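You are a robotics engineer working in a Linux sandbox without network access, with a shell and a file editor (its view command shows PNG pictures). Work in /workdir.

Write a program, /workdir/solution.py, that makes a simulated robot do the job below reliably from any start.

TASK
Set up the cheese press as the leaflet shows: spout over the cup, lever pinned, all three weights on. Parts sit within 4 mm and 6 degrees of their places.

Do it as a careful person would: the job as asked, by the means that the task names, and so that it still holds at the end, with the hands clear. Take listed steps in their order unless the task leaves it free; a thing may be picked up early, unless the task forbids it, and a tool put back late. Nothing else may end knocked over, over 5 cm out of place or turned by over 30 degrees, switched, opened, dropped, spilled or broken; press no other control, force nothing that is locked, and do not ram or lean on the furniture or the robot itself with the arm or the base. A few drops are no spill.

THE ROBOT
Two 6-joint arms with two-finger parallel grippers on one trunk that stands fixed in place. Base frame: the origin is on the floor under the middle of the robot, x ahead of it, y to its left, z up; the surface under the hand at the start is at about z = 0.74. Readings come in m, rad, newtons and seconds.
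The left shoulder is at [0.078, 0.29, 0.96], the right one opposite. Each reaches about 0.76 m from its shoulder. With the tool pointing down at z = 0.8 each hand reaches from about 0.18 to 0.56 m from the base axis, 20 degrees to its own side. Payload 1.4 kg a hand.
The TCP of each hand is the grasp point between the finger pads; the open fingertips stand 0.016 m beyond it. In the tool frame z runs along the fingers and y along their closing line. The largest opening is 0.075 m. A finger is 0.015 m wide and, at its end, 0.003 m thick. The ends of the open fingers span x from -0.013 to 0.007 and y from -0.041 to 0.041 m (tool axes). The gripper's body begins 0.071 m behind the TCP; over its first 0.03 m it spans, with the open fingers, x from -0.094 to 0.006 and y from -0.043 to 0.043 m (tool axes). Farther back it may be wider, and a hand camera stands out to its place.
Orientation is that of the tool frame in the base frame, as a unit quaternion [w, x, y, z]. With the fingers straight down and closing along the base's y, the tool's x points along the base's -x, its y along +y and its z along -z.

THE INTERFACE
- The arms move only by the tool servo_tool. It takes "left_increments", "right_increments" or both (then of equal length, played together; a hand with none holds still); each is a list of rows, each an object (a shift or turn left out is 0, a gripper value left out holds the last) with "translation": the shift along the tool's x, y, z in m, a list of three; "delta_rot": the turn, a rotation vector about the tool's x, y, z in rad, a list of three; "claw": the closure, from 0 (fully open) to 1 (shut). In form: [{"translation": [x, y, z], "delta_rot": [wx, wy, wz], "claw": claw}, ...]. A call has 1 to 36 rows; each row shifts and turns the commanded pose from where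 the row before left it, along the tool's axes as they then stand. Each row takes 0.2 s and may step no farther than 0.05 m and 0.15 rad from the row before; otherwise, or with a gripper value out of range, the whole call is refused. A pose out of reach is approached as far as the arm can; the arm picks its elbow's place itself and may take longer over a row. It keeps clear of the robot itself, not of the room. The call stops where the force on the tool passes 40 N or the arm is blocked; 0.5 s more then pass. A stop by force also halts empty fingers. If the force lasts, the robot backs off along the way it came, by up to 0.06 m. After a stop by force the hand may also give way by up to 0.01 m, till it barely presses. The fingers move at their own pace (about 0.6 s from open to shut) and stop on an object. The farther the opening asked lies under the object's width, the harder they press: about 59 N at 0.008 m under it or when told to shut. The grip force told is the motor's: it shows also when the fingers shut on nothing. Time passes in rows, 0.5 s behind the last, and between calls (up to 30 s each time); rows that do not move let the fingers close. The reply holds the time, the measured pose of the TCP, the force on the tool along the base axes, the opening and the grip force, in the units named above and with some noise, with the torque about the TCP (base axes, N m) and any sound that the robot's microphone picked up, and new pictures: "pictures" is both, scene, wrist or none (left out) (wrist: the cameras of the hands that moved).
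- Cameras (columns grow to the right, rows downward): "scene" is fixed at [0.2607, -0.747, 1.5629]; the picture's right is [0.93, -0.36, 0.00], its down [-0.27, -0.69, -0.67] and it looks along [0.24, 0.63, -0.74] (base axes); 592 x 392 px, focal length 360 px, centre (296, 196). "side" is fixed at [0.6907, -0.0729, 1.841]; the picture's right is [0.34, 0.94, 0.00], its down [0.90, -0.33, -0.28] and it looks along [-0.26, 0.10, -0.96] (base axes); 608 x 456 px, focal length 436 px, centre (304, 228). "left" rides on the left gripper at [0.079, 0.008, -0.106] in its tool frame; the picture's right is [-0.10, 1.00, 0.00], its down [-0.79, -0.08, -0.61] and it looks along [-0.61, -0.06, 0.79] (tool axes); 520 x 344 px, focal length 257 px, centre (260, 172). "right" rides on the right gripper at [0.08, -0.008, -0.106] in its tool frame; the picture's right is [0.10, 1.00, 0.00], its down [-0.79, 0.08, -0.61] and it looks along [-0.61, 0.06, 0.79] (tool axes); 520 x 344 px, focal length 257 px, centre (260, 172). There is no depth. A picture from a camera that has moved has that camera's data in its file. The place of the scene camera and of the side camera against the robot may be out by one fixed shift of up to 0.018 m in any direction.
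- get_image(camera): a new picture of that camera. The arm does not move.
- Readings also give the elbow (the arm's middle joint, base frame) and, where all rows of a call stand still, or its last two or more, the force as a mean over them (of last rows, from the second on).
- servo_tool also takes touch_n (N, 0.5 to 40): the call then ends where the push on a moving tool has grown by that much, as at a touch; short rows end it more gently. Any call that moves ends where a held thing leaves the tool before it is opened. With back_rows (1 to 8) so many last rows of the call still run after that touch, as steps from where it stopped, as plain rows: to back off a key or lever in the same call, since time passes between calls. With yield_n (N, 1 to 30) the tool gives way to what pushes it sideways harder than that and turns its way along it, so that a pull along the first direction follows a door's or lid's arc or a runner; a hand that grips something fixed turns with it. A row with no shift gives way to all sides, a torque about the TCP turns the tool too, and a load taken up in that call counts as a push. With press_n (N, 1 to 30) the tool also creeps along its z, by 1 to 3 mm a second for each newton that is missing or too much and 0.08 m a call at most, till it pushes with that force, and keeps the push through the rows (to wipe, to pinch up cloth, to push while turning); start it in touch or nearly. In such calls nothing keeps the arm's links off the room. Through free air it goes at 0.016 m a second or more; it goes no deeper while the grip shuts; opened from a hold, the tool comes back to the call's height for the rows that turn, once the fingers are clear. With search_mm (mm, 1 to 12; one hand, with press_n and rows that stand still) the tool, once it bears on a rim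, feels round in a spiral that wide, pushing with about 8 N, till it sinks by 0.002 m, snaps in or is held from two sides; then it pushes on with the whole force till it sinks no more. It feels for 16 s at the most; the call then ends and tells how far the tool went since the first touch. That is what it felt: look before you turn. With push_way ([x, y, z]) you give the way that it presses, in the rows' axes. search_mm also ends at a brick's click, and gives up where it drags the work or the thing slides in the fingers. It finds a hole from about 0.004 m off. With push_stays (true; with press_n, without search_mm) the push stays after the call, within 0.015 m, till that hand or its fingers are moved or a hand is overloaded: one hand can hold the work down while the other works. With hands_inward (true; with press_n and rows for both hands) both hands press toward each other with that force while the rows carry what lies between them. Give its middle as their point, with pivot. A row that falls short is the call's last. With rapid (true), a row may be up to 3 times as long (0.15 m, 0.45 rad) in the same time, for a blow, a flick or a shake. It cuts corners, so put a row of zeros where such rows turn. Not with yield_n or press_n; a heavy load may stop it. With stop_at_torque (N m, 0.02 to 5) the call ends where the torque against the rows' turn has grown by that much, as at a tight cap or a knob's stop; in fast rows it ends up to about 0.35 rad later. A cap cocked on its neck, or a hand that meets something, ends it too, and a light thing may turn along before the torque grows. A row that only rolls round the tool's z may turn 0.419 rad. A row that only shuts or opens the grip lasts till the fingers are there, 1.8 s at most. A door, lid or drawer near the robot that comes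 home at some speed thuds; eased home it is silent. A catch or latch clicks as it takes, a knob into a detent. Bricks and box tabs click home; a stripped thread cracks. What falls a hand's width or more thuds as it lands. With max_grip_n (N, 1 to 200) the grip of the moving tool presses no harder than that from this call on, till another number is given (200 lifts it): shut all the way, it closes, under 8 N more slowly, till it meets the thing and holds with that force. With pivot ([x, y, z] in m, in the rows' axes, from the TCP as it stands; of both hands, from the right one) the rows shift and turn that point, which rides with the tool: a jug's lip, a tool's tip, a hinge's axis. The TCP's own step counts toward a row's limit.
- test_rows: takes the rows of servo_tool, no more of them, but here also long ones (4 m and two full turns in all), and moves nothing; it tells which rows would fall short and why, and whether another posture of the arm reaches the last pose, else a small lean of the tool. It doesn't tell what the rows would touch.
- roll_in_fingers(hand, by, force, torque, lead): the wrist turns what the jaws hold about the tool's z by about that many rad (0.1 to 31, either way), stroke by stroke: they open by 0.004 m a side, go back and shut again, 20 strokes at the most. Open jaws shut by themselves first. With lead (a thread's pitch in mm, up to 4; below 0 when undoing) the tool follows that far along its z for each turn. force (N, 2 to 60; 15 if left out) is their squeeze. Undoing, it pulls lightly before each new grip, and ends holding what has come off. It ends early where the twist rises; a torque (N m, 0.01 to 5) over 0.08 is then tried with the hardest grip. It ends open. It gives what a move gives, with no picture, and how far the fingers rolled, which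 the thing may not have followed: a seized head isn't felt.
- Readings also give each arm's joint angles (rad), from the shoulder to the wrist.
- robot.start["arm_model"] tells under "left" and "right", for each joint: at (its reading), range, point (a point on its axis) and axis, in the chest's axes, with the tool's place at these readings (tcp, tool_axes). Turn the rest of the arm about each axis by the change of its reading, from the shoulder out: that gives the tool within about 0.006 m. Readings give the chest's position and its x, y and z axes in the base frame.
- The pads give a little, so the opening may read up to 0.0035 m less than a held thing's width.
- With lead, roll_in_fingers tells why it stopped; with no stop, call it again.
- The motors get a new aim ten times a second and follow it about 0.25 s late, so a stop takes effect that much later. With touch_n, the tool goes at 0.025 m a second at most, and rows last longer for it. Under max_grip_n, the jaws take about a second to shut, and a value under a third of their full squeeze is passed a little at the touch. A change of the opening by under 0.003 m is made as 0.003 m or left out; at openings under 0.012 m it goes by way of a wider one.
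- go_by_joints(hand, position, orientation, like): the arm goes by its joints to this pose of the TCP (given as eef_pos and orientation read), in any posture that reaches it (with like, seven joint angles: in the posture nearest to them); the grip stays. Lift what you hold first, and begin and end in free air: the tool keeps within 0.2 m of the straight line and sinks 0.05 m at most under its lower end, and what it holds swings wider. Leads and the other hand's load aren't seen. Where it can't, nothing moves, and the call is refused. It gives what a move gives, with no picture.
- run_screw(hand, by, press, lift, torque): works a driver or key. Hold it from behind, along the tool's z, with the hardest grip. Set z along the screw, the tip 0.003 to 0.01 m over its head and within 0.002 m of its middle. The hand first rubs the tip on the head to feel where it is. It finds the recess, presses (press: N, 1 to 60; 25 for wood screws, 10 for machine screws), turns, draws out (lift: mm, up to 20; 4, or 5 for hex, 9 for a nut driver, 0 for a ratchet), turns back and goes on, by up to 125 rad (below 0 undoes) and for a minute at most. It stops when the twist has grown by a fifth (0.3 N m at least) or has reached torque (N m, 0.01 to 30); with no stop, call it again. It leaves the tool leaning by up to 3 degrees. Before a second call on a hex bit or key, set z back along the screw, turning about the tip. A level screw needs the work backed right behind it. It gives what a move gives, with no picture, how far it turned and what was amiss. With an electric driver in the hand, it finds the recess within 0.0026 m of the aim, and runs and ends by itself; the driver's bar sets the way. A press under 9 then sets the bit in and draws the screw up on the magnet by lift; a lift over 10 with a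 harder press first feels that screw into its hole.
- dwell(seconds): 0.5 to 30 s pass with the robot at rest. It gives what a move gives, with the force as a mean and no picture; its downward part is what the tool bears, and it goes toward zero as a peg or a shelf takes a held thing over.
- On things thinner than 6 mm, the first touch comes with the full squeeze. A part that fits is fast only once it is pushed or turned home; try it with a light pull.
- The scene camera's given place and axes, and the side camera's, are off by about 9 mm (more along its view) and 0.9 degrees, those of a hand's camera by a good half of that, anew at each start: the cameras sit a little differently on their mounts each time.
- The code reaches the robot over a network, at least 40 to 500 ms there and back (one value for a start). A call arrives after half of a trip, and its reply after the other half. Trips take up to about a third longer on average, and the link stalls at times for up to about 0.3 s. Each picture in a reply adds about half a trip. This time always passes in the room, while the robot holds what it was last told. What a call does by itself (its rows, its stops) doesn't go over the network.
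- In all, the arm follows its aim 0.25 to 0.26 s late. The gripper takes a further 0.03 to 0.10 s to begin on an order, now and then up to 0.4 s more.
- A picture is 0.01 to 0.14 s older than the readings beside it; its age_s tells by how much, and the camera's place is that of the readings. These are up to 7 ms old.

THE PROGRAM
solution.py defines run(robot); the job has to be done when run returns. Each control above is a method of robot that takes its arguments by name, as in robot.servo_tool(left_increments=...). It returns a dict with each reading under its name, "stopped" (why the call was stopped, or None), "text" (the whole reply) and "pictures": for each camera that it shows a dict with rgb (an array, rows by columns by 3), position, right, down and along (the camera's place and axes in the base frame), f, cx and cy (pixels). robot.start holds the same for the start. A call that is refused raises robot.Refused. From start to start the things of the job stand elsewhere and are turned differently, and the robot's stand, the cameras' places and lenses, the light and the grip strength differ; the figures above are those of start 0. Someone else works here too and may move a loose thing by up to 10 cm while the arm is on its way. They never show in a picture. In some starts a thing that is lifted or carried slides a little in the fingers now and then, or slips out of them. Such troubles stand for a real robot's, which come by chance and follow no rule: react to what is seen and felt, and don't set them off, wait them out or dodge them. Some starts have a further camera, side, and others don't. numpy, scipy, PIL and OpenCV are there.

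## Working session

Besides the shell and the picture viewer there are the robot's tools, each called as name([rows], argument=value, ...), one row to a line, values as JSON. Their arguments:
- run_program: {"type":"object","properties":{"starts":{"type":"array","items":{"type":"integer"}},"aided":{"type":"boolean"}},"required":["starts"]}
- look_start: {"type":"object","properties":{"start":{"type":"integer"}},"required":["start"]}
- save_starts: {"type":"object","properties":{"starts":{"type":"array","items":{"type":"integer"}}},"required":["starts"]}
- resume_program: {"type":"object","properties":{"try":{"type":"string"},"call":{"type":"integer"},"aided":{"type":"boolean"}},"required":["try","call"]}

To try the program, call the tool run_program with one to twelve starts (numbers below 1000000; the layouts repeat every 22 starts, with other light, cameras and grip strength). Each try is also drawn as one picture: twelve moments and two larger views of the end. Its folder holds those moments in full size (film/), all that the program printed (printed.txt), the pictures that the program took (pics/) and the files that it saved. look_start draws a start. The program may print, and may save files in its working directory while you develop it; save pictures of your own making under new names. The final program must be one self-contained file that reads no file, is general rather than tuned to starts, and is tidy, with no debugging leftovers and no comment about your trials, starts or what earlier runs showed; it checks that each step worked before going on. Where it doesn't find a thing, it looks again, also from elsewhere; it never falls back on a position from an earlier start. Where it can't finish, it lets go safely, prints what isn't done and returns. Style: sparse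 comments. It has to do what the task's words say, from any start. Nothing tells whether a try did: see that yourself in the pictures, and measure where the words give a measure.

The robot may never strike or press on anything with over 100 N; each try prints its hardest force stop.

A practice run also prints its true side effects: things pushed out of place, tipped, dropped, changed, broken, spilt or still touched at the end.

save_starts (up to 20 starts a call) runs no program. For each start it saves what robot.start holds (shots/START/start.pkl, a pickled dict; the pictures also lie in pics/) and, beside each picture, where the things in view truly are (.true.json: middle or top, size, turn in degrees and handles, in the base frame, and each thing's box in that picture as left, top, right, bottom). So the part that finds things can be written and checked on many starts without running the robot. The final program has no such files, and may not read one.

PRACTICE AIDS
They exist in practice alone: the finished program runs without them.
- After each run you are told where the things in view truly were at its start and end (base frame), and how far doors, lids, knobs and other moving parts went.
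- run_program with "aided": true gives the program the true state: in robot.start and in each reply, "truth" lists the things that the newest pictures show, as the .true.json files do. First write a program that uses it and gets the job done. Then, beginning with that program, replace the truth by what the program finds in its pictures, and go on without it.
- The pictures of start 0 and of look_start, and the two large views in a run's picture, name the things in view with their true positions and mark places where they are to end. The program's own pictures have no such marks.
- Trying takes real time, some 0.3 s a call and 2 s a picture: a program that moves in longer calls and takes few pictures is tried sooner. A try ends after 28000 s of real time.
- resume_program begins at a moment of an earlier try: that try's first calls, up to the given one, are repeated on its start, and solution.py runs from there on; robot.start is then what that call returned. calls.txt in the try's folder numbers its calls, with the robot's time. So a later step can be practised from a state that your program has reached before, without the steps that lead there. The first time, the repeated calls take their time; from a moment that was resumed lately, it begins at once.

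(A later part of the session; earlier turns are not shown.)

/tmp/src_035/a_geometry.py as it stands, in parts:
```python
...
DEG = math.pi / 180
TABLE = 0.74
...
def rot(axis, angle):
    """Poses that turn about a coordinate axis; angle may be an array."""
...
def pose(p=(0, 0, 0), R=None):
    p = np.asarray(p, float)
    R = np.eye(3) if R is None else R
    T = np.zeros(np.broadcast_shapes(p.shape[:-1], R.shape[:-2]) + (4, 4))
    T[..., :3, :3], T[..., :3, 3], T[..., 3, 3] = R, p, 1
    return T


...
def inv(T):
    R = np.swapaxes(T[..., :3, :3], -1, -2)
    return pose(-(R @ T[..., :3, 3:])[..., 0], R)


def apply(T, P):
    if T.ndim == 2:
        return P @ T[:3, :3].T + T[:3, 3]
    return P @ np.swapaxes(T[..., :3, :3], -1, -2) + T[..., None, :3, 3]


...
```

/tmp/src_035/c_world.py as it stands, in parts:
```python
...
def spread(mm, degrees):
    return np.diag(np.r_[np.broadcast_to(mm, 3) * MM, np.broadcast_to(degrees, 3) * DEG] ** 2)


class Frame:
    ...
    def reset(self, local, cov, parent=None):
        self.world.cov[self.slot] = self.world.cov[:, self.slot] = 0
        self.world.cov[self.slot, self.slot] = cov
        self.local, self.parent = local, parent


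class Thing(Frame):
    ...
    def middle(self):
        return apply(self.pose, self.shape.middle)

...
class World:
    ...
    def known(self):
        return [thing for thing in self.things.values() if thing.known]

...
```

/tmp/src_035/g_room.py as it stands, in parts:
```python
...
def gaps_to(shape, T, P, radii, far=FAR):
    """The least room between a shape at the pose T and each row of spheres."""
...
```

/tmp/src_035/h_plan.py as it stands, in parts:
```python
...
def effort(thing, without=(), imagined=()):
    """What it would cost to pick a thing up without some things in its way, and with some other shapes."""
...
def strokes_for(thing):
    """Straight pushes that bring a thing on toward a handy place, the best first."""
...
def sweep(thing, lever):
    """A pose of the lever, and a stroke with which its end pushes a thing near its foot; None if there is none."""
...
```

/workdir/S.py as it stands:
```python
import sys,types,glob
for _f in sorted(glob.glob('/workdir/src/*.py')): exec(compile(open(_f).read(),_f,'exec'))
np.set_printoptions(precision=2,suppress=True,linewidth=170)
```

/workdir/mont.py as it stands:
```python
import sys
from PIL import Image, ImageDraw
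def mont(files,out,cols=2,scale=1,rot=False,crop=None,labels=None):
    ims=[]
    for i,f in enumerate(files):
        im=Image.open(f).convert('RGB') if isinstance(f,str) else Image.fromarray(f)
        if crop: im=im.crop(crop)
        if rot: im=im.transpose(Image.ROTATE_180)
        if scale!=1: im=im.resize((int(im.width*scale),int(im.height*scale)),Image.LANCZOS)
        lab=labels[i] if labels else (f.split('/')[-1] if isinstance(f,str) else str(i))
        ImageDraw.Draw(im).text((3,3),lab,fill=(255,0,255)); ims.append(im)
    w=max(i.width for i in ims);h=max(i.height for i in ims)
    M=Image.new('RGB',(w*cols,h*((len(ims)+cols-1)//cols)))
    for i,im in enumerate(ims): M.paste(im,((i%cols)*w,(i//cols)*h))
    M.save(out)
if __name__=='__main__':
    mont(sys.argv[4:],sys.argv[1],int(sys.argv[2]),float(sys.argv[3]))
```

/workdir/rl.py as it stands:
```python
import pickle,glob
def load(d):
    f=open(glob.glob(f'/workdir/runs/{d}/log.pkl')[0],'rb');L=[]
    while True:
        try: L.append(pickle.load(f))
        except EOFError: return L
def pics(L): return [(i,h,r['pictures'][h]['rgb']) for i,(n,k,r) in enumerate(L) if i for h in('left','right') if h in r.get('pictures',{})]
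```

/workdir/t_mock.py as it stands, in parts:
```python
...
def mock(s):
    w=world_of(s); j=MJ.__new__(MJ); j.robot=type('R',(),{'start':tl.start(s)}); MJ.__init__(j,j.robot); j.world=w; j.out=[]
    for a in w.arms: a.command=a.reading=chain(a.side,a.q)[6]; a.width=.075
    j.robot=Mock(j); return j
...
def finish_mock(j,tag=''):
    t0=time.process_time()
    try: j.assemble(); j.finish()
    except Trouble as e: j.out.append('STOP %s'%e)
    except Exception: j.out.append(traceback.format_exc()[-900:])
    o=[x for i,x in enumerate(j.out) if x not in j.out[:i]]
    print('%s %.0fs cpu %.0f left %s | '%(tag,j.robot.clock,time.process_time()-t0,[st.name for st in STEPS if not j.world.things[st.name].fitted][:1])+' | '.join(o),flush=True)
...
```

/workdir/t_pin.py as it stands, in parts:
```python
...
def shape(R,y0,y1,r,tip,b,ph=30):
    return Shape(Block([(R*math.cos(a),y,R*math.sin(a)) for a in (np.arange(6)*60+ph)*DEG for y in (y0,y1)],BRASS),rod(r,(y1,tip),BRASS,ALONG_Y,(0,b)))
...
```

```bash
cd /workdir && cat src/b_shapes.py | sed -n 100,250p; cat src/c_world.py
```

```text
        root = np.sqrt(np.maximum(square, 0))
        rise = np.where(np.abs(D[:, 2]) < 1e-9, 1e-9, D[:, 2])
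        u, v = (self.offsets[0] - grow - Q[:, 2]) / rise, (grow - self.offsets[-1] - Q[:, 2]) / rise
        return (np.where(square > 0, np.maximum((-b - root) / a, np.minimum(u, v)), 9),
                np.minimum((root - b) / a, np.maximum(u, v)))

    def outline(self, eye):
        e = apply(self.back, eye)
        for (r0, z0), (r1, z1), (nr, nz) in zip(self.profile, self.profile[1:], self.normals[1:]):
            cos = (nr * r0 + nz * (z0 - e[2])) / (nr * math.hypot(e[0], e[1]) + 1e-9)
            if abs(cos) < 1 and z1 - z0 > 2.5 * MM:
                for angle in math.atan2(e[1], e[0]) + np.array([-1, 1]) * math.acos(cos):
                    out = np.array([math.cos(angle), math.sin(angle), 0])
                    a, b, n = r0 * out + z0 * UP, r1 * out + z1 * UP, nr * out + nz * UP
                    yield self.placed(edge_rows(stations(a, b), unit(b - a), n, n))


def extent(v):
    return (-v, v) if np.isscalar(v) else v


def box(x, y, z, tint=None, bevel=0.0):
    x, y, z = extent(x), extent(y), extent(z)
    if not bevel:
        return Block(grid(x, y, z), tint)
    top = grid((x[0] + bevel, x[1] - bevel), (y[0] + bevel, y[1] - bevel), z[1:])
    return Block(np.r_[grid(x, y, (z[0], z[1] - bevel)), top], tint)


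def rod(radius, z, tint=None, at=EYE, bevel=(0, 0)):
    (z0, z1), (b0, b1) = extent(z), bevel
    sides = [(radius, z0 + b0), (radius, z1 - b1)]
    return Round([(radius - b0, z0)] * bool(b0) + sides + [(radius - b1, z1)] * bool(b1), tint, at)


def scatter(P, n):
    """Picks points so that each is as far as can be from those before it."""
    order, gaps = [0], norm(P - P[0], axis=1)
    for _ in range(n - 1):
        order.append(gaps.argmax())
        gaps = np.minimum(gaps, norm(P - P[order[-1]], axis=1))
    return P[order]


class Shape:
    """A union of solids, with its edges and with points in and around it."""

    def __init__(self, *solids):
        self.solids = solids
        corners = np.concatenate([s.corners for s in solids])
        self.low, self.high = corners.min(0), corners.max(0)
        self.middle, self.radius = (self.low + self.high) / 2, norm(self.high - self.low) / 2
        self.upright = pose(-self.low[2] * UP)
        self.find_edges()
        P = np.random.default_rng(0).uniform(self.low - 8 * MM, self.high + 8 * MM, (30000, 3))
        d = self.distance(P)
        self.centre = P[d < 0].mean(0)
        self.skin = scatter(P[(d < -0.3 * MM) & (d > -3 * MM)][:1500], 300)
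        self.tints = np.array([s.tint for s in solids])[np.argmin([s.distance(self.skin) for s in solids], 0)]
        self.halo = scatter(P[(d > 4.5 * MM) & (d < 8 * MM)][:1500], 150)
        P = np.r_[self.edges[self.convex, 0], self.skin]
        self.probes = P[np.unique(np.round(P / max(5 * MM, self.radius / 14)), axis=0, return_index=True)[1]]

    def distance(self, P):
        return np.minimum.reduce([s.distance(P) for s in self.solids])

    def find_edges(self):
        E = np.concatenate([s.rows for s in self.solids])
        E = E[np.sort(np.unique(np.round(E[:, 0] / 2e-4 + 0.123), axis=0, return_index=True)[1])]
        signs = grid((-1, 1), (-1, 1))
        around = E[:, :1] + 5e-5 * signs @ np.linalg.pinv(E[:, 2:]).transpose(0, 2, 1)
        inside = (self.distance(around.reshape(-1, 3)) < 0).reshape(-1, 4)
        convex, concave = inside.sum(1) == 1, inside.sum(1) == 3
        E[:, 2:] *= np.where(convex[:, None], -signs[inside.argmax(1)], signs[inside.argmin(1)])[:, :, None]
        self.edges, self.convex = E[convex | concave], convex[convex | concave]
        self.sharp = (self.edges[:, 2] * self.edges[:, 3]).sum(1) < 0.5

    def hides(self, P, eye, grow=-0.2 * MM):
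        """Whether the shape stands between each point and the eye."""
        length = norm(eye - P, axis=1)
        D = (eye - P) / length[:, None]
        hidden = np.zeros(len(P), bool)
        for solid in self.solids:
            enter, leave = solid.span(P, D, grow)
            enter, leave = np.maximum(enter, 1.0 * MM), np.minimum(leave, length)
            hit = leave > enter
            for cut in solid.cuts if hit.any() else ():
                a, b = cut.span(P, D, 0.2 * MM)
                hit &= (a > enter) | (b < leave)
            hidden |= hit
        return hidden

    def features(self, eye):
        """Edge samples that face the eye: rows, how much each counts, and which are on the outline."""
        facing = (self.edges[:, 2:] * unit(eye - self.edges[:, :1])).sum(2)
        rim = self.convex & (facing[:, 0] * facing[:, 1] < 0)
        use = rim | self.sharp & (facing.min(1) > 0.12)
        weight = np.where(rim, 1.0, np.where(self.convex, 0.6, 0.25))
        rows = np.concatenate([self.edges[use]] + [r for s in self.solids for r in s.outline(eye)])
        more = len(rows) - use.sum()
        return rows, np.r_[weight[use], np.ones(more)], np.r_[rim[use], np.ones(more, bool)]


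def fork(x, floor, top, tint, hole=None):
    prongs = [box((x - 11, x + 11), y, (floor, top), tint, bevel=2) for y in ((-17, -7.5), (7.5, 17))]
    return [p.minus(rod(4.4, y, at=shift(x, 0, hole) @ ALONG_Y)) if hole else p
            for p, y in zip(prongs, ((-17, -7.5), (7.5, 17)))]


def studs(offset, radius, z, tint):
    return [rod(radius, z, tint, shift(x, y), (0, 1.5)) for x, y in grid((-offset, offset), (-offset, offset))]


def make_shapes():
    hexagon = [(10.6 * math.sin(a), y, 10.6 * math.cos(a)) for a in np.arange(6) * 60 * DEG for y in (-33, -9)]
    return {
        'base': Shape(
            box(135, 80, (18, 47.6), PALE).minus(box((78.25, 101.75), 17.7, (24, 47.6))),
            box((-107, -73), 23, (47.6, 139.7), PALE), box((-101, -79), 17, (139.7, 166), PALE),
            *fork(-90, 166, 208, PALE, hole=187), *studs(46.2, 4, (47.6, 54.6), BRASS),
            box((-129.5, -94.5), 85, (0, 18), RED), box((94.5, 129.5), 85, (0, 18), RED),
            box(36, (-148, -70), (0, 5.5), RED),
            rod(31.5, (5.5, 9.7), BRASS, shift(0, -113)).minus(rod(27.3, (5.5, 9.7), at=shift(0, -113)))),
        'cup': Shape(Round([(25, 0), (27, 33.7)], BLUE).minus(Round([(23.3, 5), (25, 33.7)]))),
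        'pan': Shape(
            rod(60.3, (0, 19.1), STEEL).minus(rod(58, (2.9, 19.1))),
            box(10, (-100.3, -59), (2, 11), STEEL).minus(box(8.5, (-100.3, -59), (3.5, 11))),
            *studs(34.2, 3, (2.9, 9), STEEL)),
        'mold': Shape(rod(44.3, (0, 58.8), WHITE).minus(rod(41.3, (37.3, 58.8)))),
        'follower': Shape(rod(38.1, (0, 11.8), RED), rod(15.9, (11.8, 33.2), RED)),
        'post': Shape(box(11, 17, (0, 23), PALE), box(17, 23, (23, 114.5), PALE),
                      box(11, 17, (114.5, 146.4), PALE), *fork(0, 146.4, 182, PALE)),
        'bar': Shape(box(118, 26, (0, 18), PALE).minus(
            box(10.7, 10.7, (0, 18)), box((-101.8, -78.2), 17.9, (0, 18)), box((78.2, 101.8), 17.9, (0, 18)))),
        'plunger': Shape(box(10, 10, (0, 44), RED), box(11, 17, (44, 53.7), RED), *fork(0, 53.7, 80, RED)),
        'lever': Shape(box(163, 7, (0, 20), RED).minus(
            rod(4.4, 7, at=shift(-146, 0, 10) @ ALONG_Y), rod(4.5, (0, 20), at=shift(145)))),
        'pin': Shape(Block(hexagon, BRASS), rod(3.9, (-9, 33), BRASS, ALONG_Y, (0, 1.5))),
        'spindle': Shape(rod(3.8, (0, 19), BRASS), rod(20, (19, 22), BRASS), rod(4.3, (22, 80), BRASS, bevel=(0, 1.5))),
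        'weight': Shape(rod(26, (0, 15), BLACK, bevel=(1, 1)).minus(rod(6, (0, 15)))),
        'rack': Shape(box(96, 33, (0, 25), DARK).minus(
            box((-80, -55), 18, (2, 25)), box((-17, 6), 11.5, (2, 25)), rod(4.5, (2, 25), at=shift(62)))),
        'leaflet': Shape(Block([(x, y + t, z) for x in (-210, 210) for y, z in ((0, 0), (151, 264)) for t in (0, 4)], WHITE)),
    }


SHAPES = make_shapes()
SPOUT = Shape(SHAPES['pan'].solids[1])
SHAPES['pin'].upright = shift(z=9)
SHAPES['leaflet'].halo = np.random.default_rng(0).uniform((-0.22, -0.03, 0.001), (0.22, -0.004, 0.002), (300, 3))


# ----------------------------- one Kalman filter over both arms and all things

def spread(mm, degrees):
    return np.diag(np.r_[np.broadcast_to(mm, 3) * MM, np.broadcast_to(degrees, 3) * DEG] ** 2)


class Frame:
    """A pose that rides on a parent frame; six states hold its error."""

    def __init__(self, world, local, cov, parent=None):
        self.world, self.local, self.parent = world, local, parent
        self.slot = world.reserve(cov)
        world.frames.append(self)

    @property
    def pose(self):
        return self.parent.pose @ self.local if self.parent else self.local

    def sway(self):
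        """Twist of this frame for each state of the filter."""
        J = adjoint(inv(self.local)) @ self.parent.sway() if self.parent else np.zeros((6, len(self.world.cov)))
        J[:, self.slot] += np.eye(6)
        return J

    def sway_against(self, other):
        return self.sway() - adjoint(inv(self.pose) @ other.pose) @ other.sway() if other else self.sway()

    def doubt(self, other=None):
        J = self.sway_against(other)
        return J @ self.world.cov @ J.T

    def correct(self, step):
        self.local = self.local @ nudge(step[self.slot])

    def remap(self, J):
        F = np.eye(J.shape[1])
        F[self.slot] = J
        self.world.cov = F @ self.world.cov @ F.T

    def loosen(self, cov, axes=None):
        """Allows for a motion, given along the axes of another pose."""
        if axes is not None:
            A = adjoint(inv(self.pose) @ axes)
            cov = A @ cov @ A.T
        self.world.cov[self.slot, self.slot] += cov

    def attach(self, parent):
        self.remap(self.sway_against(parent))
        self.local, self.parent = inv(parent.pose) @ self.pose if parent else self.pose, parent

    def reset(self, local, cov, parent=None):
        self.world.cov[self.slot] = self.world.cov[:, self.slot] = 0
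        self.world.cov[self.slot, self.slot] = cov
        self.local, self.parent = local, parent


class Thing(Frame):
    def __init__(self, world, name, kind):
        super().__init__(world, EYE, spread(1, 1))
        self.name, self.kind, self.shape = name, kind, SHAPES[kind]
        self.known = self.fitted = self.awkward = False
        self.share, self.votes, self.origin = None, 0.0, None
        self.turns = rot(1 if kind == 'pin' else 2, np.linspace(0, 2 * math.pi, SYMMETRY.get(kind, 1), endpoint=False))

    @property
    def middle(self):
        return apply(self.pose, self.shape.middle)

    @property
    def holder(self):
        return self.parent if isinstance(self.parent, Arm) else None

    @property
    def reversed(self):
        """Whether the pictures speak for its lying end for end."""
        return self.votes < -8

    def unsettle(self, mm, degrees):
        self.loosen(spread(mm, degrees), pose(self.middle))


LINK_MASSES = [(1, (0, 0, 0.13), 1.3), (2, (0.12, 0, 0.055), 1.0), (3, (0.02, 0, -0.05), 0.85), (6, (-0.04, 0, -0.1), 0.6)]
PLAYING, PLAY = [0, 4], np.array([0.14, 0.09]) * DEG
STIFFNESS = np.array([80, 80, 80, 10, 10, 10])
FRICTION, TURNABOUT = np.array([2, 7, 3.5, 4, 6, 3]) * 1e-3, 0.003
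DRIFT = spread(0.85, 0.14)


class Arm(Frame):
    """The true tool frame: joint offsets, backlash, sag, a shifted and leaning foot, and a drifting rest."""

    def __init__(self, world, name, start):
        super().__init__(world, EYE, DRIFT)
        self.name, self.side = name, 1 if name == 'right' else -1
        self.play, self.drag, self.held, self.q = np.zeros(2), np.zeros(6), None, None
        frames = chain(self.side, np.delete(start[name + '_joint angles'], 2))
        self.foot, self.rest = pose(frames[0][:3, 3]), self.torques(frames)
        self.errors = np.r_[np.zeros(6), PLAY * 0.75, 0.8e-3, 0.4e-3, 4e-3, 0, 0, 0, 0, -0.5 * DEG, 0]
        L = np.diag(np.r_[np.array([0.5, 0.6, 0.9, 3.8, 2.2, 3.8]) * DEG, PLAY / 3, 0.4e-3, 1.2e-3, 3e-3,
                          [6 * MM] * 3, 0.3 * DEG, 0.5 * DEG, 0])
        L[11:14, :6] = -frames[6][:3, :3] @ jacobian(self.side, frames)[:3] @ L[:6, :6]
        self.error_slot = world.reserve(L @ L.T)
        self.read(start)
        self.command, self.lead, self.barred = self.reading, np.zeros(6), []
        self.leeway = 0.042  # how far the hand should be from its reading at the most
        self.home = joints_for(self.side, pose((0.29, -0.44 * self.side, 1.03)) @ heading(0, 10))
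        picture = start['pictures'][name]
        axes = Rotation.from_matrix(np.c_[picture['right'], picture['down'], picture['along']]).as_matrix()
        mount = inv(chain(self.side, self.q)[6]) @ pose(picture['position'], axes)
        self.camera = Frame(world, mount, spread((3.5, 3.5, 6.5), 0.35), self)
        self.lens = picture['f'], np.array([picture['cx'], picture['cy']]) - 0.5, np.array(picture['rgb'].shape[1::-1])
        logs = np.log(cv2.blur(picture['rgb'], (7, 7))[::4, ::4].reshape(-1, 3) + 4.0)
        green = logs[:, 1] - np.maximum(logs[:, 0], logs[:, 2] + 0.1)
        self.table = np.median(logs[green > np.percentile(green, 85)], 0).astype(np.float32)

    def read(self, reply, passed=()):
        q = np.delete(reply[self.name + '_joint angles'], 2)
        frames = chain(self.side, q)
        w, x, y, z = reply[self.name + '_orientation']
        told = pose(reply[self.name + '_eef_pos'], Rotation.from_quat([x, y, z, w]).as_matrix())
        trust = np.array([3.5] * 3 + [0.7] * 3)
        J = jacobian(self.side, frames) * trust[:, None]
        q = q + np.linalg.solve(J.T @ J + np.eye(6), J.T @ (trust * twist_of(inv(frames[6]) @ told)))
        for step in np.diff(passed, axis=0):
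            self.drag = np.clip(self.drag + step / FRICTION, -1, 1)
        if self.q is not None:
            self.travel([np.where(np.abs(p - q) > 0.012, p, np.nan) for p in passed] + [q])
        self.q, self.width = q, reply[self.name + '_width']
        self.reading = chain(self.side, q)[6]
        self.refresh()

    def travel(self, path):
        last, length = self.q, 0.0
        for q in path:
            q = np.where(np.isnan(q), last, q)
            self.play = np.clip(self.play - (q - last)[PLAYING] / PLAY, -1, 1)
            last, length = q, length + norm(q - last)
        keep = math.exp(-length / 1.5)
        self.local = nudge(keep * twist_of(self.local))
        self.world.cov[self.slot] *= keep
        self.world.cov[:, self.slot] *= keep
        self.loosen((1 - keep ** 2) * DRIFT + spread(0.12, 0.03))

    def load(self, frames):
        """The torques that bear the held thing."""
        if not self.held:
            return np.zeros(6)
        return twisting(self.side, frames, 9.81 * MASS[self.held.kind] * UP, apply(self.held.local, self.held.shape.centre))

    def torques(self, frames):
        """Gravity's torque on the three joints that bear most of it."""
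        own = sum(twisting(self.side, frames, -9.81 * mass * UP, at, link) for link, at, mass in LINK_MASSES)
        return (own - self.load(frames))[1:4]

    def aim(self, q, force=np.zeros(3), point=np.zeros(3)):
        """The poses to command so that the soft joints come to the postures q, bear the load and push with a force."""
        frames, drags = chain(self.side, q), [self.drag]
        for step in np.diff(np.vstack([self.q, q]), axis=0):
            drags.append(np.clip(drags[-1] + step / TURNABOUT, -1, 1))
        torques = self.load(frames) + twisting(self.side, frames, force, point)
        return chain(self.side, q + torques / STIFFNESS + FRICTION * np.reshape(drags[1:], q.shape))[6]

    def refresh(self):
        self.gains = np.eye(6, 11)
        self.gains[PLAYING, [6, 7]] = self.play
        self.gains[[1, 2, 3], [8, 9, 10]] = self.torques(chain(self.side, self.q)) - self.rest
        self.offset = self.gains @ self.errors[:11]
        self.lean = self.foot @ nudge(self.errors[11:]) @ inv(self.foot)
        self.links = self.frames(self.q)
        self.tool = self.links[6] @ self.local

    def frames(self, q):
        return [self.lean @ T for T in chain(self.side, q + self.offset)]

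    def solve(self, T):
        """Joint readings at which the tool truly stands at T."""
        return joints_for(self.side, inv(self.lean) @ T @ inv(self.local)) - self.offset

    @property
    def emptied(self):
        return self.width < max(self.gripped - 6 * MM, self.gripped / 2)

    @property
    def parked(self):
        return np.abs(self.q - self.home).max() < 0.1

    @property
    def pose(self):
        return self.tool

    def sway(self):
        J = super().sway()
        J[:, self.error_slot] = np.c_[jacobian(self.side, self.links) @ self.gains, adjoint(inv(self.tool) @ self.foot)]
        return J

    def correct(self, step):
        super().correct(step)
        self.errors = self.errors + step[self.error_slot]
        self.refresh()


MASS = {'cup': 0.02, 'pan': 0.08, 'mold': 0.14, 'follower': 0.05, 'post': 0.09, 'bar': 0.09, 'plunger': 0.02,
        'lever': 0.05, 'pin': 0.04, 'spindle': 0.04, 'weight': 0.2}
SYMMETRY = {'cup': 24, 'mold': 24, 'follower': 24, 'post': 2, 'bar': 2, 'plunger': 2, 'pin': 6, 'spindle': 24, 'weight': 24}
NAMES = ['base', 'leaflet', 'bar', 'mold', 'pan', 'follower', 'lever', 'rack', 'post', 'cup', 'weight 1', 'weight 2',
         'weight 3', 'plunger', 'spindle', 'pin']  # in the order of searching: what a thing may be mistaken for comes first


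class World:
    def __init__(self, start):
        self.cov, self.frames = np.zeros((0, 0)), []
        self.left, self.right = self.arms = [Arm(self, name, start) for name in ('left', 'right')]
        self.things = {name: Thing(self, name, name.split()[0]) for name in NAMES}
        self.base = self.things['base']
        self.random, self.top = np.random.default_rng(0), None

    def reserve(self, cov):
        n = len(self.cov)
        self.cov = np.pad(self.cov, (0, len(cov)))
        self.cov[n:, n:] = cov
        return slice(n, len(self.cov))

    def known(self):
        return [thing for thing in self.things.values() if thing.known]

    def other(self, arm):
        return self.left if arm is self.right else self.right

    def learn(self, frame, other, information, gradient):
        """Takes in a measurement of the frame's twist against another frame, or against the room."""
        def relative():
            return inv(other.pose) @ frame.pose if other else frame.pose

        before, total = relative(), np.zeros(len(self.cov))
        for _ in range(4):
            J = frame.sway_against(other)
            across = self.cov @ J.T
            gain = across @ np.linalg.inv(np.eye(6) + information @ J @ across)
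            step = gain @ (gradient - information @ (twist_of(inv(before) @ relative()) - J @ total)) - total
            total += step
            for each in self.frames:
                each.correct(step)
            if np.abs(step).max() < 0.004:
                break
        self.cov = self.cov - gain @ information @ across.T
        self.cov = (self.cov + self.cov.T) / 2

    def assume(self, frame, other, T, cov):
        """Takes in that the frame stands at the pose T, as nearly as cov says in its own axes."""
        information = np.linalg.inv(cov)
        self.learn(frame, other, information, information @ twist_of(inv(frame.pose) @ T))
```

```bash
cd /workdir && export OMP_NUM_THREADS=1 OPENBLAS_NUM_THREADS=1 && cat dv.py | head -40; cat > t_239.py <<'E'
from t_mock import *
j=mock(19); w=j.world
print('base',w.base.pose[:3,3],math.atan2(w.base.pose[1,0],w.base.pose[0,0])/DEG)
for t in w.known(): print(t.name,np.round(t.middle,3))
w.base.reset(pose((0.416,0.01,TABLE))@rot(2,-100*DEG),spread(.5,.1))
pin=w.things['pin']
print('pin in base',(inv(w.base.pose)@pin.pose)[:3].round(3))
print('gap',gaps_to(w.base.shape,w.base.pose,apply(pin.pose,pin.shape.probes),0))
for pin.awkward in (False,True): print('effort',effort(pin))
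pin.awkward=False
print('strokes',strokes_for(pin)[:6].round(3))
t0=time.time();print('sweep',sweep(pin,w.things['lever']),time.time()-t0)
finish_mock(j)
E
time python t_239.py
```

```text
from S import *
from rl import *
from mont import mont
import time
NAME={'cheese press base':'base','guide post':'post','cross bar':'bar','plunger':'plunger','press lever':'lever','pivot pin':'pin','weight spindle':'spindle','iron weight':'weight','follower':'follower','whey cup':'cup','curd mold':'mold','drip pan':'pan'}
def true_poses(things):
    out={};n=0
    for t in sorted(things,key=lambda t:t['centre'][1]):
        k=NAME.get(t['name'])
        if not k: continue
        R=rot(2,t['yaw']*DEG)@rot(1,t['tilt']*DEG);sh=SHAPES[k]
        T=pose(t['centre'])@R@pose(-sh.middle)
        if not t['tilt'] and k!='pin' and abs(T[2,3]-0.74)<0.0016: T[2,3]=0.74
        if k=='weight': n+=1;k+=f' {n}'
        out[k]=T,t['tilt']
    return out
def overlay(view,things,scale=2,beads=False,dots=True):
    im=cv2.resize(view.rgb,None,fx=scale,fy=scale,interpolation=cv2.INTER_CUBIC)
    for t in things:
        s=view.sight(t.shape,t.pose,view.screens(t),most=500)
        if len(s.rows):
            for (u,v),r in zip((s.project(np.zeros(6))[0]+.5)*scale-.5,s.rim): cv2.circle(im,(int(u*16),int(v*16)),15,(0,255,255) if r else (255,0,255),-1,cv2.LINE_AA,4)
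    if beads:
        for T in view.fingers:
            for so in FINGER.solids:
                for u,v in view.pixels(apply(inv(view.pose)@T,so.rows[:,0]))*scale: cv2.circle(im,(int(u),int(v)),1,(0,255,0),-1)
    return np.ascontiguousarray(im[::-1,::-1])

PAL=np.array([(0,130,0),(230,200,130),(230,40,20),(255,230,0),(0,0,0),(255,255,255),(0,0,255),(110,50,30),(130,130,130)],np.uint8)
base [ 0.48 -0.04  0.74] -90.0
base [ 0.44 -0.04  0.84]
leaflet [ 0.8  -0.04  0.87]
bar [ 0.37 -0.4   0.75]
mold [0.53 0.33 0.77]
pan [0.33 0.29 0.75]
follower [ 0.24 -0.1   0.76]
lever [ 0.43 -0.36  0.75]
rack [1.5  0.   0.75]
post [ 0.53 -0.22  0.83]
cup [0.27 0.05 0.76]
weight 1 [ 0.34 -0.58  0.75]
weight 2 [ 0.28 -0.35  0.75]
weight 3 [ 0.28 -0.24  0.75]
plunger [ 0.58 -0.37  0.78]
spindle [ 0.64 -0.53  0.78]
pin [0.43 0.15 0.75]
pin in base [[-0.97  0.26  0.   -0.14]
 [-0.26 -0.97  0.   -0.01]
 [ 0.    0.    1.    0.01]]
gap 0.0005323333007348774
effort inf
effort inf
strokes [[ 0.02  0.04  0.  ]
 [ 0.01  0.04  0.  ]
 [ 0.01  0.04  0.  ]
 [ 0.    0.04  0.  ]
 [ 0.    0.04  0.  ]
 [-0.    0.04  0.  ]]
sweep None 2.8412024974823
 408s cpu 38 left ['pin'] | ASIDE pin | TROUBLE pin: no way to grip it @advance | SEEK pin | TROUBLE cup: no free way @travel<run<_r<advance | .py", line 71, in finish_mock
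    try: j.assemble(); j.finish()
         ~~~~~~~~~~^^
  File "/workdir/src/j_job.py", line 660, in assemble
    if not self.mount(step):
           ~~~~~~~~~~^^^^^^
  File "/workdir/t_mock.py", line 46, in mount
    return super().mount(step,aside)
           ~~~~~~~~~~~~~^^^^^^^^^^^^
  File "/workdir/src/j_job.py", line 509, in mount
    self.look_in_place(thing, step)
    ~~~~~~~~~~~~~~~~~~^^^^^^^^^^^^^
  File "/workdir/src/j_job.py", line 495, in look_in_place
    there = all(self.look_over([thing], support) and thing.share > GOOD_SHARE for _ in range(2))
  File "/workdir/src/j_job.py", line 495, in <genexpr>
    there = all(self.look_over([thing], support) and thing.share > GOOD_SHARE for _ in range(2))
                                                     ^^^^^^^^^^^^^^^^^^^^^^^^
TypeError: '>' not supported between instances of 'NoneType' and 'float'

real	0m42.606s
user	0m41.635s
sys	0m0.675s
```

```bash
cd /workdir && ls runs/035_start239/pics | sed -n 1,60p | tr '\n' ' '; ls runs/035_start239/pics | tail -30 | tr '\n' ' '
```

```text
000_left.json 000_left.png 000_right.json 000_right.png 000_scene.json 000_scene.png 000_side.json 000_side.png 004_right.json 004_right.png 007_right.json 007_right.png 010_right.json 010_right.png 013_right.json 013_right.png 016_right.json 016_right.png 018_right.json 018_right.png 021_right.json 021_right.png 023_right.json 023_right.png 026_right.json 026_right.png 029_right.json 029_right.png 033_left.json 033_left.png 036_left.json 036_left.png 038_left.json 038_left.png 041_left.json 041_left.png 043_left.json 043_left.png 046_left.json 046_left.png 048_left.json 048_left.png 051_left.json 051_left.png 053_left.json 053_left.png 056_left.json 056_left.png 060_right.json 060_right.png 064_left.json 064_left.png 067_left.json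 067_left.png 070_left.json 070_left.png 074_right.json 074_right.png 077_left.json 077_left.png 485_left.json 485_left.png 487_left.json 487_left.png 491_right.json 491_right.png 494_left.json 494_left.png 497_right.json 497_right.png 500_left.json 500_left.png 503_right.json 503_right.png 507_left.json 507_left.png 509_left.json 509_left.png 512_right.json 512_right.png 515_left.json 515_left.png 518_right.json 518_right.png 521_left.json 521_left.png 525_right.json 525_right.png 528_left.json 528_left.png 
```

```bash
cd /workdir && export OMP_NUM_THREADS=1 OPENBLAS_NUM_THREADS=1 && cat S.py; cat > t_239.py <<'E'
from t_mock import *
j=mock(19); w=j.world
print('base',w.base.pose[:3,3]*1e3,w.base.middle*1e3)
w.base.reset(pose((0.416,0.01,w.base.middle[2]))@rot(2,-100*DEG)@pose(-w.base.shape.middle),spread(.5,.1))
pin=w.things['pin']
print('pin in base',(inv(w.base.pose)@pin.pose)[:3,3]*1e3,(inv(w.base.pose)@pin.pose)[:3,1])
print('gap',gaps_to(w.base.shape,w.base.pose,apply(pin.pose,pin.shape.probes),0))
for pin.awkward in (False,True): print('effort',effort(pin))
pin.awkward=False
print('strokes',strokes_for(pin)[:30:2]*1e3)
t0=time.time();print('sweep',sweep(pin,w.things['lever']),time.time()-t0)
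E
time python t_239.py; python mont.py v/m.png 3 1 runs/035_start239/pics/0{33,41,46,53,56,64}_left.png
```

```text
import sys,types,glob
for _f in sorted(glob.glob('/workdir/src/*.py')): exec(compile(open(_f).read(),_f,'exec'))
np.set_printoptions(precision=2,suppress=True,linewidth=170)
base [475.5 -40.  740. ] [444. -40. 844.]
pin in base [-141.58  -46.31    9.  ] [ 0.26 -0.97  0.  ]
gap 0.0005323333007348774
effort inf
effort inf
strokes [[ 16.9   36.25   0.  ]
 [ 10.35  38.64   0.  ]
 [  0.    40.     0.  ]
 [  6.95  39.39   0.  ]
 [ 25.71  30.64   0.  ]
 [ 22.94  32.77   0.  ]
 [-13.68  37.59   0.  ]
 [-16.9   36.25   0.  ]
 [-25.71  30.64   0.  ]
 [-22.94  32.77   0.  ]
 [ 32.77  22.94   0.  ]
 [ 33.81  72.5    0.  ]
 [ 36.25  16.9    0.  ]
 [ 45.89  65.53   0.  ]
 [ 20.71  77.27   0.  ]]
sweep None 2.3432304859161377
real	0m3.510s
user	0m3.397s
sys	0m0.112s
```

View /workdir/v/m.png

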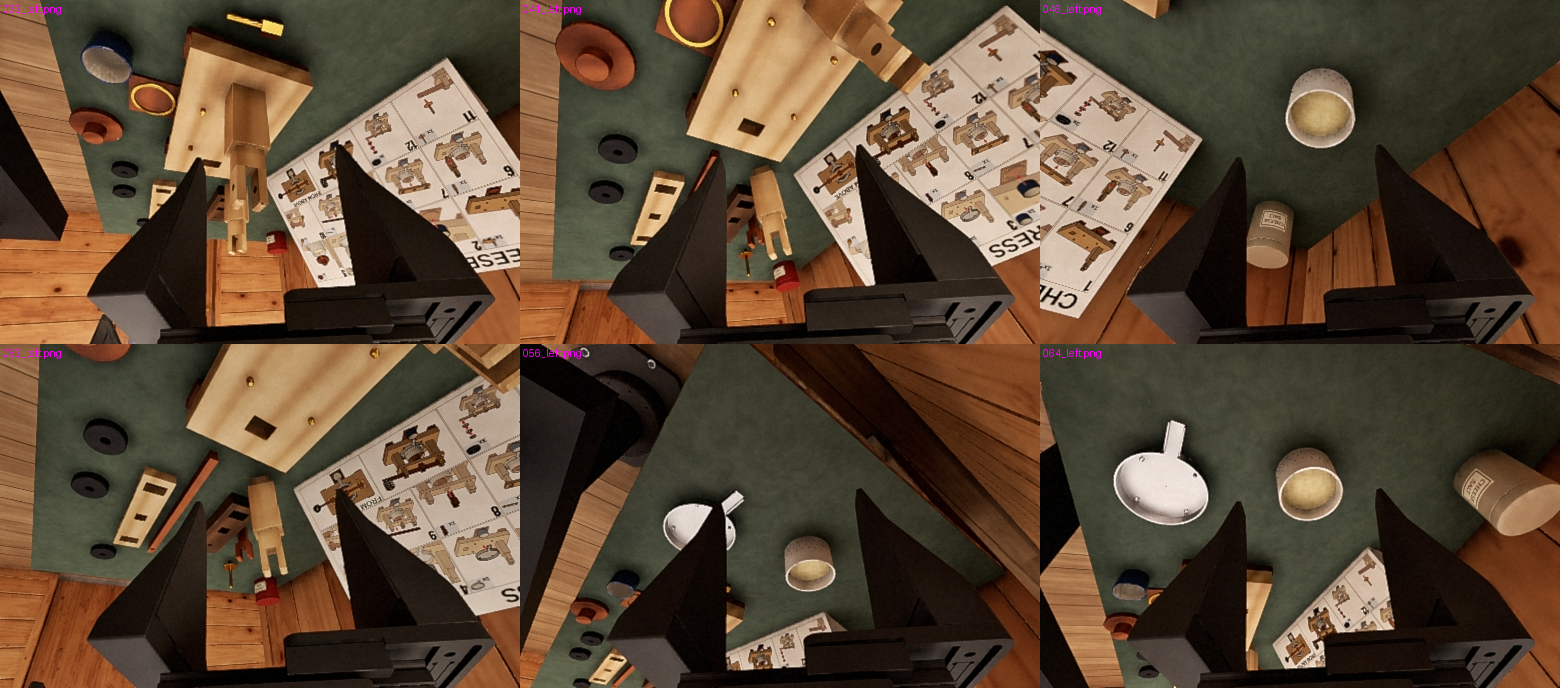

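```bash
cd /workdir && cat src/d_body.py; grep -n "def heading" -A6 src/a_geometry.py; grep -n "def clearances" -A10 src/*.py; grep -n "def lay_down" -A12 src/*.py; grep -n "def regain" -A32 src/*.py; grep -n "def between" -A6 src/*.py; cat ed.py
```

```text
# ------------------------------------------- the robot's own room, as spheres

def beads(a, b, radius, n):
    return np.c_[np.linspace(a, b, n), np.full(n, radius)] * MM


FINGER = Shape(Block([(7, 0, 15), (-8, 0, 13.5), (7, 2, 14), (8, 6.3, -15), (8, 0, -15), (-28, 0, -15)], BLACK),
               Block([(8, 6.3, -15), (8, 0, -15), (-28, 0, -15), (9.5, 19.5, -51), (9.5, 19.5, -71), (9.5, 0, -71),
                      (-66, 0, -71), (-66, 19.5, -71)], BLACK), box((-94, 9), (-36, 20), (-95, -70), BLACK))
FINGER_OUTLINE = np.array([(-40, 0, -35), (-7.9, 0, 13.2), (5.2, 0, 14.7), (6.9, 2.1, 13.4), (8, 6.3, -15.1),
                           (9.7, 19.5, -51.1)]) * MM
FINGER_BEADS = np.concatenate([beads((front - r, r, z), (back + r, r, z), r, n) for z, r, front, back, n in [
    (14.5, 1.5, 6, -11, 5), (10.5, 2, 7.5, -13, 5), (5.5, 2.5, 7.5, -14, 5), (0, 3, 7.5, -18, 5), (-6, 4, 8, -23, 5),
    (-13, 5, 8, -29, 5), (-22, 6.5, 9, -36, 5), (-32, 8, 9, -45, 5), (-44, 10.5, 10, -56, 4), (-58, 13, 10, -80, 5),
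    (-78, 12, 10, -96, 5)]])
HAND_BEADS = np.concatenate([beads((-10, y, -86), (-78, y, -86), 21, 4) for y in (-28, 0, 28)] + [
    beads((-44, 0, -112), (-44, 0, -166), 42, 3), beads((10, 0, -122), (55, 0, -116), 15, 3),
    beads((82, -7, -109), (82, 7, -109), 19, 2)])
ARM_BEADS = [(1, beads((0, 0, 60), (0, 0, 264), 46, 5)), (2, beads((20, 0, 50), (245, 0, 60), 42, 6)),
             (3, beads((0, 0, -10), (35, 0, -74), 44, 3))]
SHELF = Shape(box((-110, 160), 435, (785, 880), DARK), rod(45, (0, 1700), DARK, shift(-40)))
HAND = np.r_[FINGER_BEADS, FINGER_BEADS * [1, -1, 1, 1], HAND_BEADS]
SPREADING = np.outer(np.repeat((0.5, -0.5, 0), (len(FINGER_BEADS), len(FINGER_BEADS), len(HAND_BEADS))), (0, 1, 0))
RADII = np.concatenate([b[:, 3] for _, b in ARM_BEADS] + [HAND[:, 3]])
LINKS, WIDEST = len(RADII) - len(HAND), 0.075
GIRTH = RADII + 0.016 * (np.arange(len(RADII)) < LINKS)  # as the robot's guard has the arms


def hand_beads(T, width):
    return apply(T, HAND[:, :3] + np.multiply.outer(width, SPREADING))


def body_beads(frames, width):
    """Centres of the spheres of a whole arm; those of the links come first."""
    return np.concatenate([apply(frames[link], b[:, :3]) for link, b in ARM_BEADS] + [hand_beads(frames[6], width)], -2)


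def finger_poses(T, width):
    return [T @ np.diag([1.0, side, 1, 1]) @ pose((0, width / 2, 0)) for side in (1, -1)]

114:def heading(yaw, pitch, roll=0.0):
115-    """A tool pointing down, pitched forward and yawed, then rolled about its fingers; in degrees."""
116-    return rot(2, yaw * DEG) @ rot(1, -pitch * DEG) @ DOWN @ rot(2, roll * DEG)
117-
118-
119-def chain(side, q):
120-    """The six link frames and the tool frame."""
src/f_search.py:195:def clearances(thing, P, far=0.035):
src/f_search.py-196-    """The room between each row of points and the other known things."""
src/f_search.py-197-    gaps = [gaps_to(t.shape, t.pose, P, 0, far) for t in thing.world.known() if t is not thing]
src/f_search.py-198-    return np.minimum.reduce(gaps + [np.full(P.shape[:-2], far)])
src/f_search.py-199-
src/f_search.py-200-
src/f_search.py-201-def settled(shape, T):
src/f_search.py-202-    """The nearest pose in which a shape rests on the table, how far it sinks to get there and how far it tips."""
src/f_search.py-203-    rests = resting_poses(shape)
src/f_search.py-204-    rest, at = rests[np.argmax(rests[:, 2, :3] @ T[2, :3])], apply(T, shape.centre)
src/f_search.py-205-    sink, lean = at[2] - TABLE - apply(rest, shape.centre)[2], np.cross(T[:3, :3] @ rest[2, :3], UP)
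src/f_search.py:254:def lay_down(thing, leeway=1):
src/f_search.py-255-    """Takes in that a thing rests on the table, where it nearly seems to."""
src/f_search.py-256-    T, sink, lean = settled(thing.shape, thing.pose)
src/f_search.py-257-    if sink < 3 * MM * leeway and lean < min(0.06, 3 * MM / thing.shape.radius) * leeway:
src/f_search.py-258-        A = adjoint(inv(thing.pose) @ pose(apply(thing.pose, thing.shape.centre)))
src/f_search.py-259-        thing.world.assume(thing, None, T, A @ spread((500, 500, 0.3), (0.1, 0.1, 90)) @ A.T)
src/e_vision.py:340:def regain(view, thing):
src/e_vision.py-341-    """Looks whether a held thing has slid or swung far, or the base has been shifted with all it bears."""
src/e_vision.py-342-    local = thing.local
src/e_vision.py-343-    if thing.holder:
src/e_vision.py-344-        slides = pose(grid(np.arange(-45, 46, 15), (0,), np.arange(-45, 46, 15)) * MM)
src/e_vision.py-345-        starts, slip = np.r_[rot(1, np.array([20, -20, 40, -40, 60, -60, 85, -85]) * DEG), slides] @ local, finger_slip(thing)
src/e_vision.py-346-        pads = grid((-8 * MM, 2 * MM), (thing.holder.width / 2,), (-8 * MM, 0, 10 * MM))
src/e_vision.py-347-        starts = starts[gaps_to(thing.shape, EYE, apply(inv(starts), pads), 0) < 5 * MM]
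src/e_vision.py-348-    else:
src/e_vision.py-349-        x, y, yaw = grid(np.arange(-0.1, 0.11, 0.04), np.arange(-0.1, 0.11, 0.04), (-0.35, 0, 0.35)).T
src/e_vision.py-350-        starts, slip = local @ pose(np.c_[x, y, 0 * x]) @ rot(2, yaw), spread((15, 15, 0.2), (0.1, 0.1, 7))
src/e_vision.py-351-    return rematch(view, thing, starts, slip, thing.share + 0.2)
src/e_vision.py-352-
src/e_vision.py-353-
src/e_vision.py-354-class Jaws:
src/e_vision.py-355-    """The outline of the open fingers, as a shape."""
src/e_vision.py-356-
src/e_vision.py-357-    def __init__(self, width):
src/e_vision.py-358-        rows = np.concatenate([edge_rows(stations(a, b), unit(b - a), UP, UP)
src/e_vision.py-359-                               for a, b in zip(FINGER_OUTLINE, FINGER_OUTLINE[1:])])
src/e_vision.py-360-        rows[:, 0, 1] += width / 2
src/e_vision.py-361-        self.rows = np.r_[rows, rows * [1, -1, 1]]
src/e_vision.py-362-
src/e_vision.py-363-    def features(self, eye):
src/e_vision.py-364-        return self.rows, np.full(len(self.rows), 0.7), np.zeros(len(self.rows), bool)
src/e_vision.py-365-
src/e_vision.py-366-
src/e_vision.py-367-def find_mount(view):
src/e_vision.py-368-    """Learns from the fingers how the camera sits on the hand."""
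src/e_vision.py-369-    arm = view.arm
src/e_vision.py-370-    sight = Sight(view, Jaws(arm.width), arm.tool, [], 260)
src/e_vision.py-371-    cov = arm.doubt(arm.camera)
src/e_vision.py-372-    z = anneal([sight], 2.5 * cov, view.world.random, 8000)
src/a_geometry.py:99:def between(A, B, n):
src/a_geometry.py-100-    """Poses on the straight way from A to B, without A."""
src/a_geometry.py-101-    return A @ nudge(np.outer(np.arange(1, n + 1) / n, twist_of(inv(A) @ B)))
src/a_geometry.py-102-
src/a_geometry.py-103-
src/a_geometry.py-104-# -------------------------------------------------------------- kinematics
src/a_geometry.py-105-
def sub(f,*pairs):
    f=f if '/' in f else '/workdir/src/'+f+'.py'*('.' not in f)
    s=open(f).read()
    for a,b in zip(pairs[::2],pairs[1::2]):
        assert s.count(a)==1,(f,a,s.count(a)); s=s.replace(a,b)
    open(f,'w').write(s)
def cut(f,a,b,new):
    f=f if '/' in f else '/workdir/src/'+f+'.py'*('.' not in f)
    s=open(f).read(); assert s.count(a)==1,(f,a,s.count(a)); i=s.index(a); j=s.index(b,i) if b else len(s)
    open(f,'w').write(s[:i]+new+s[j:])
```

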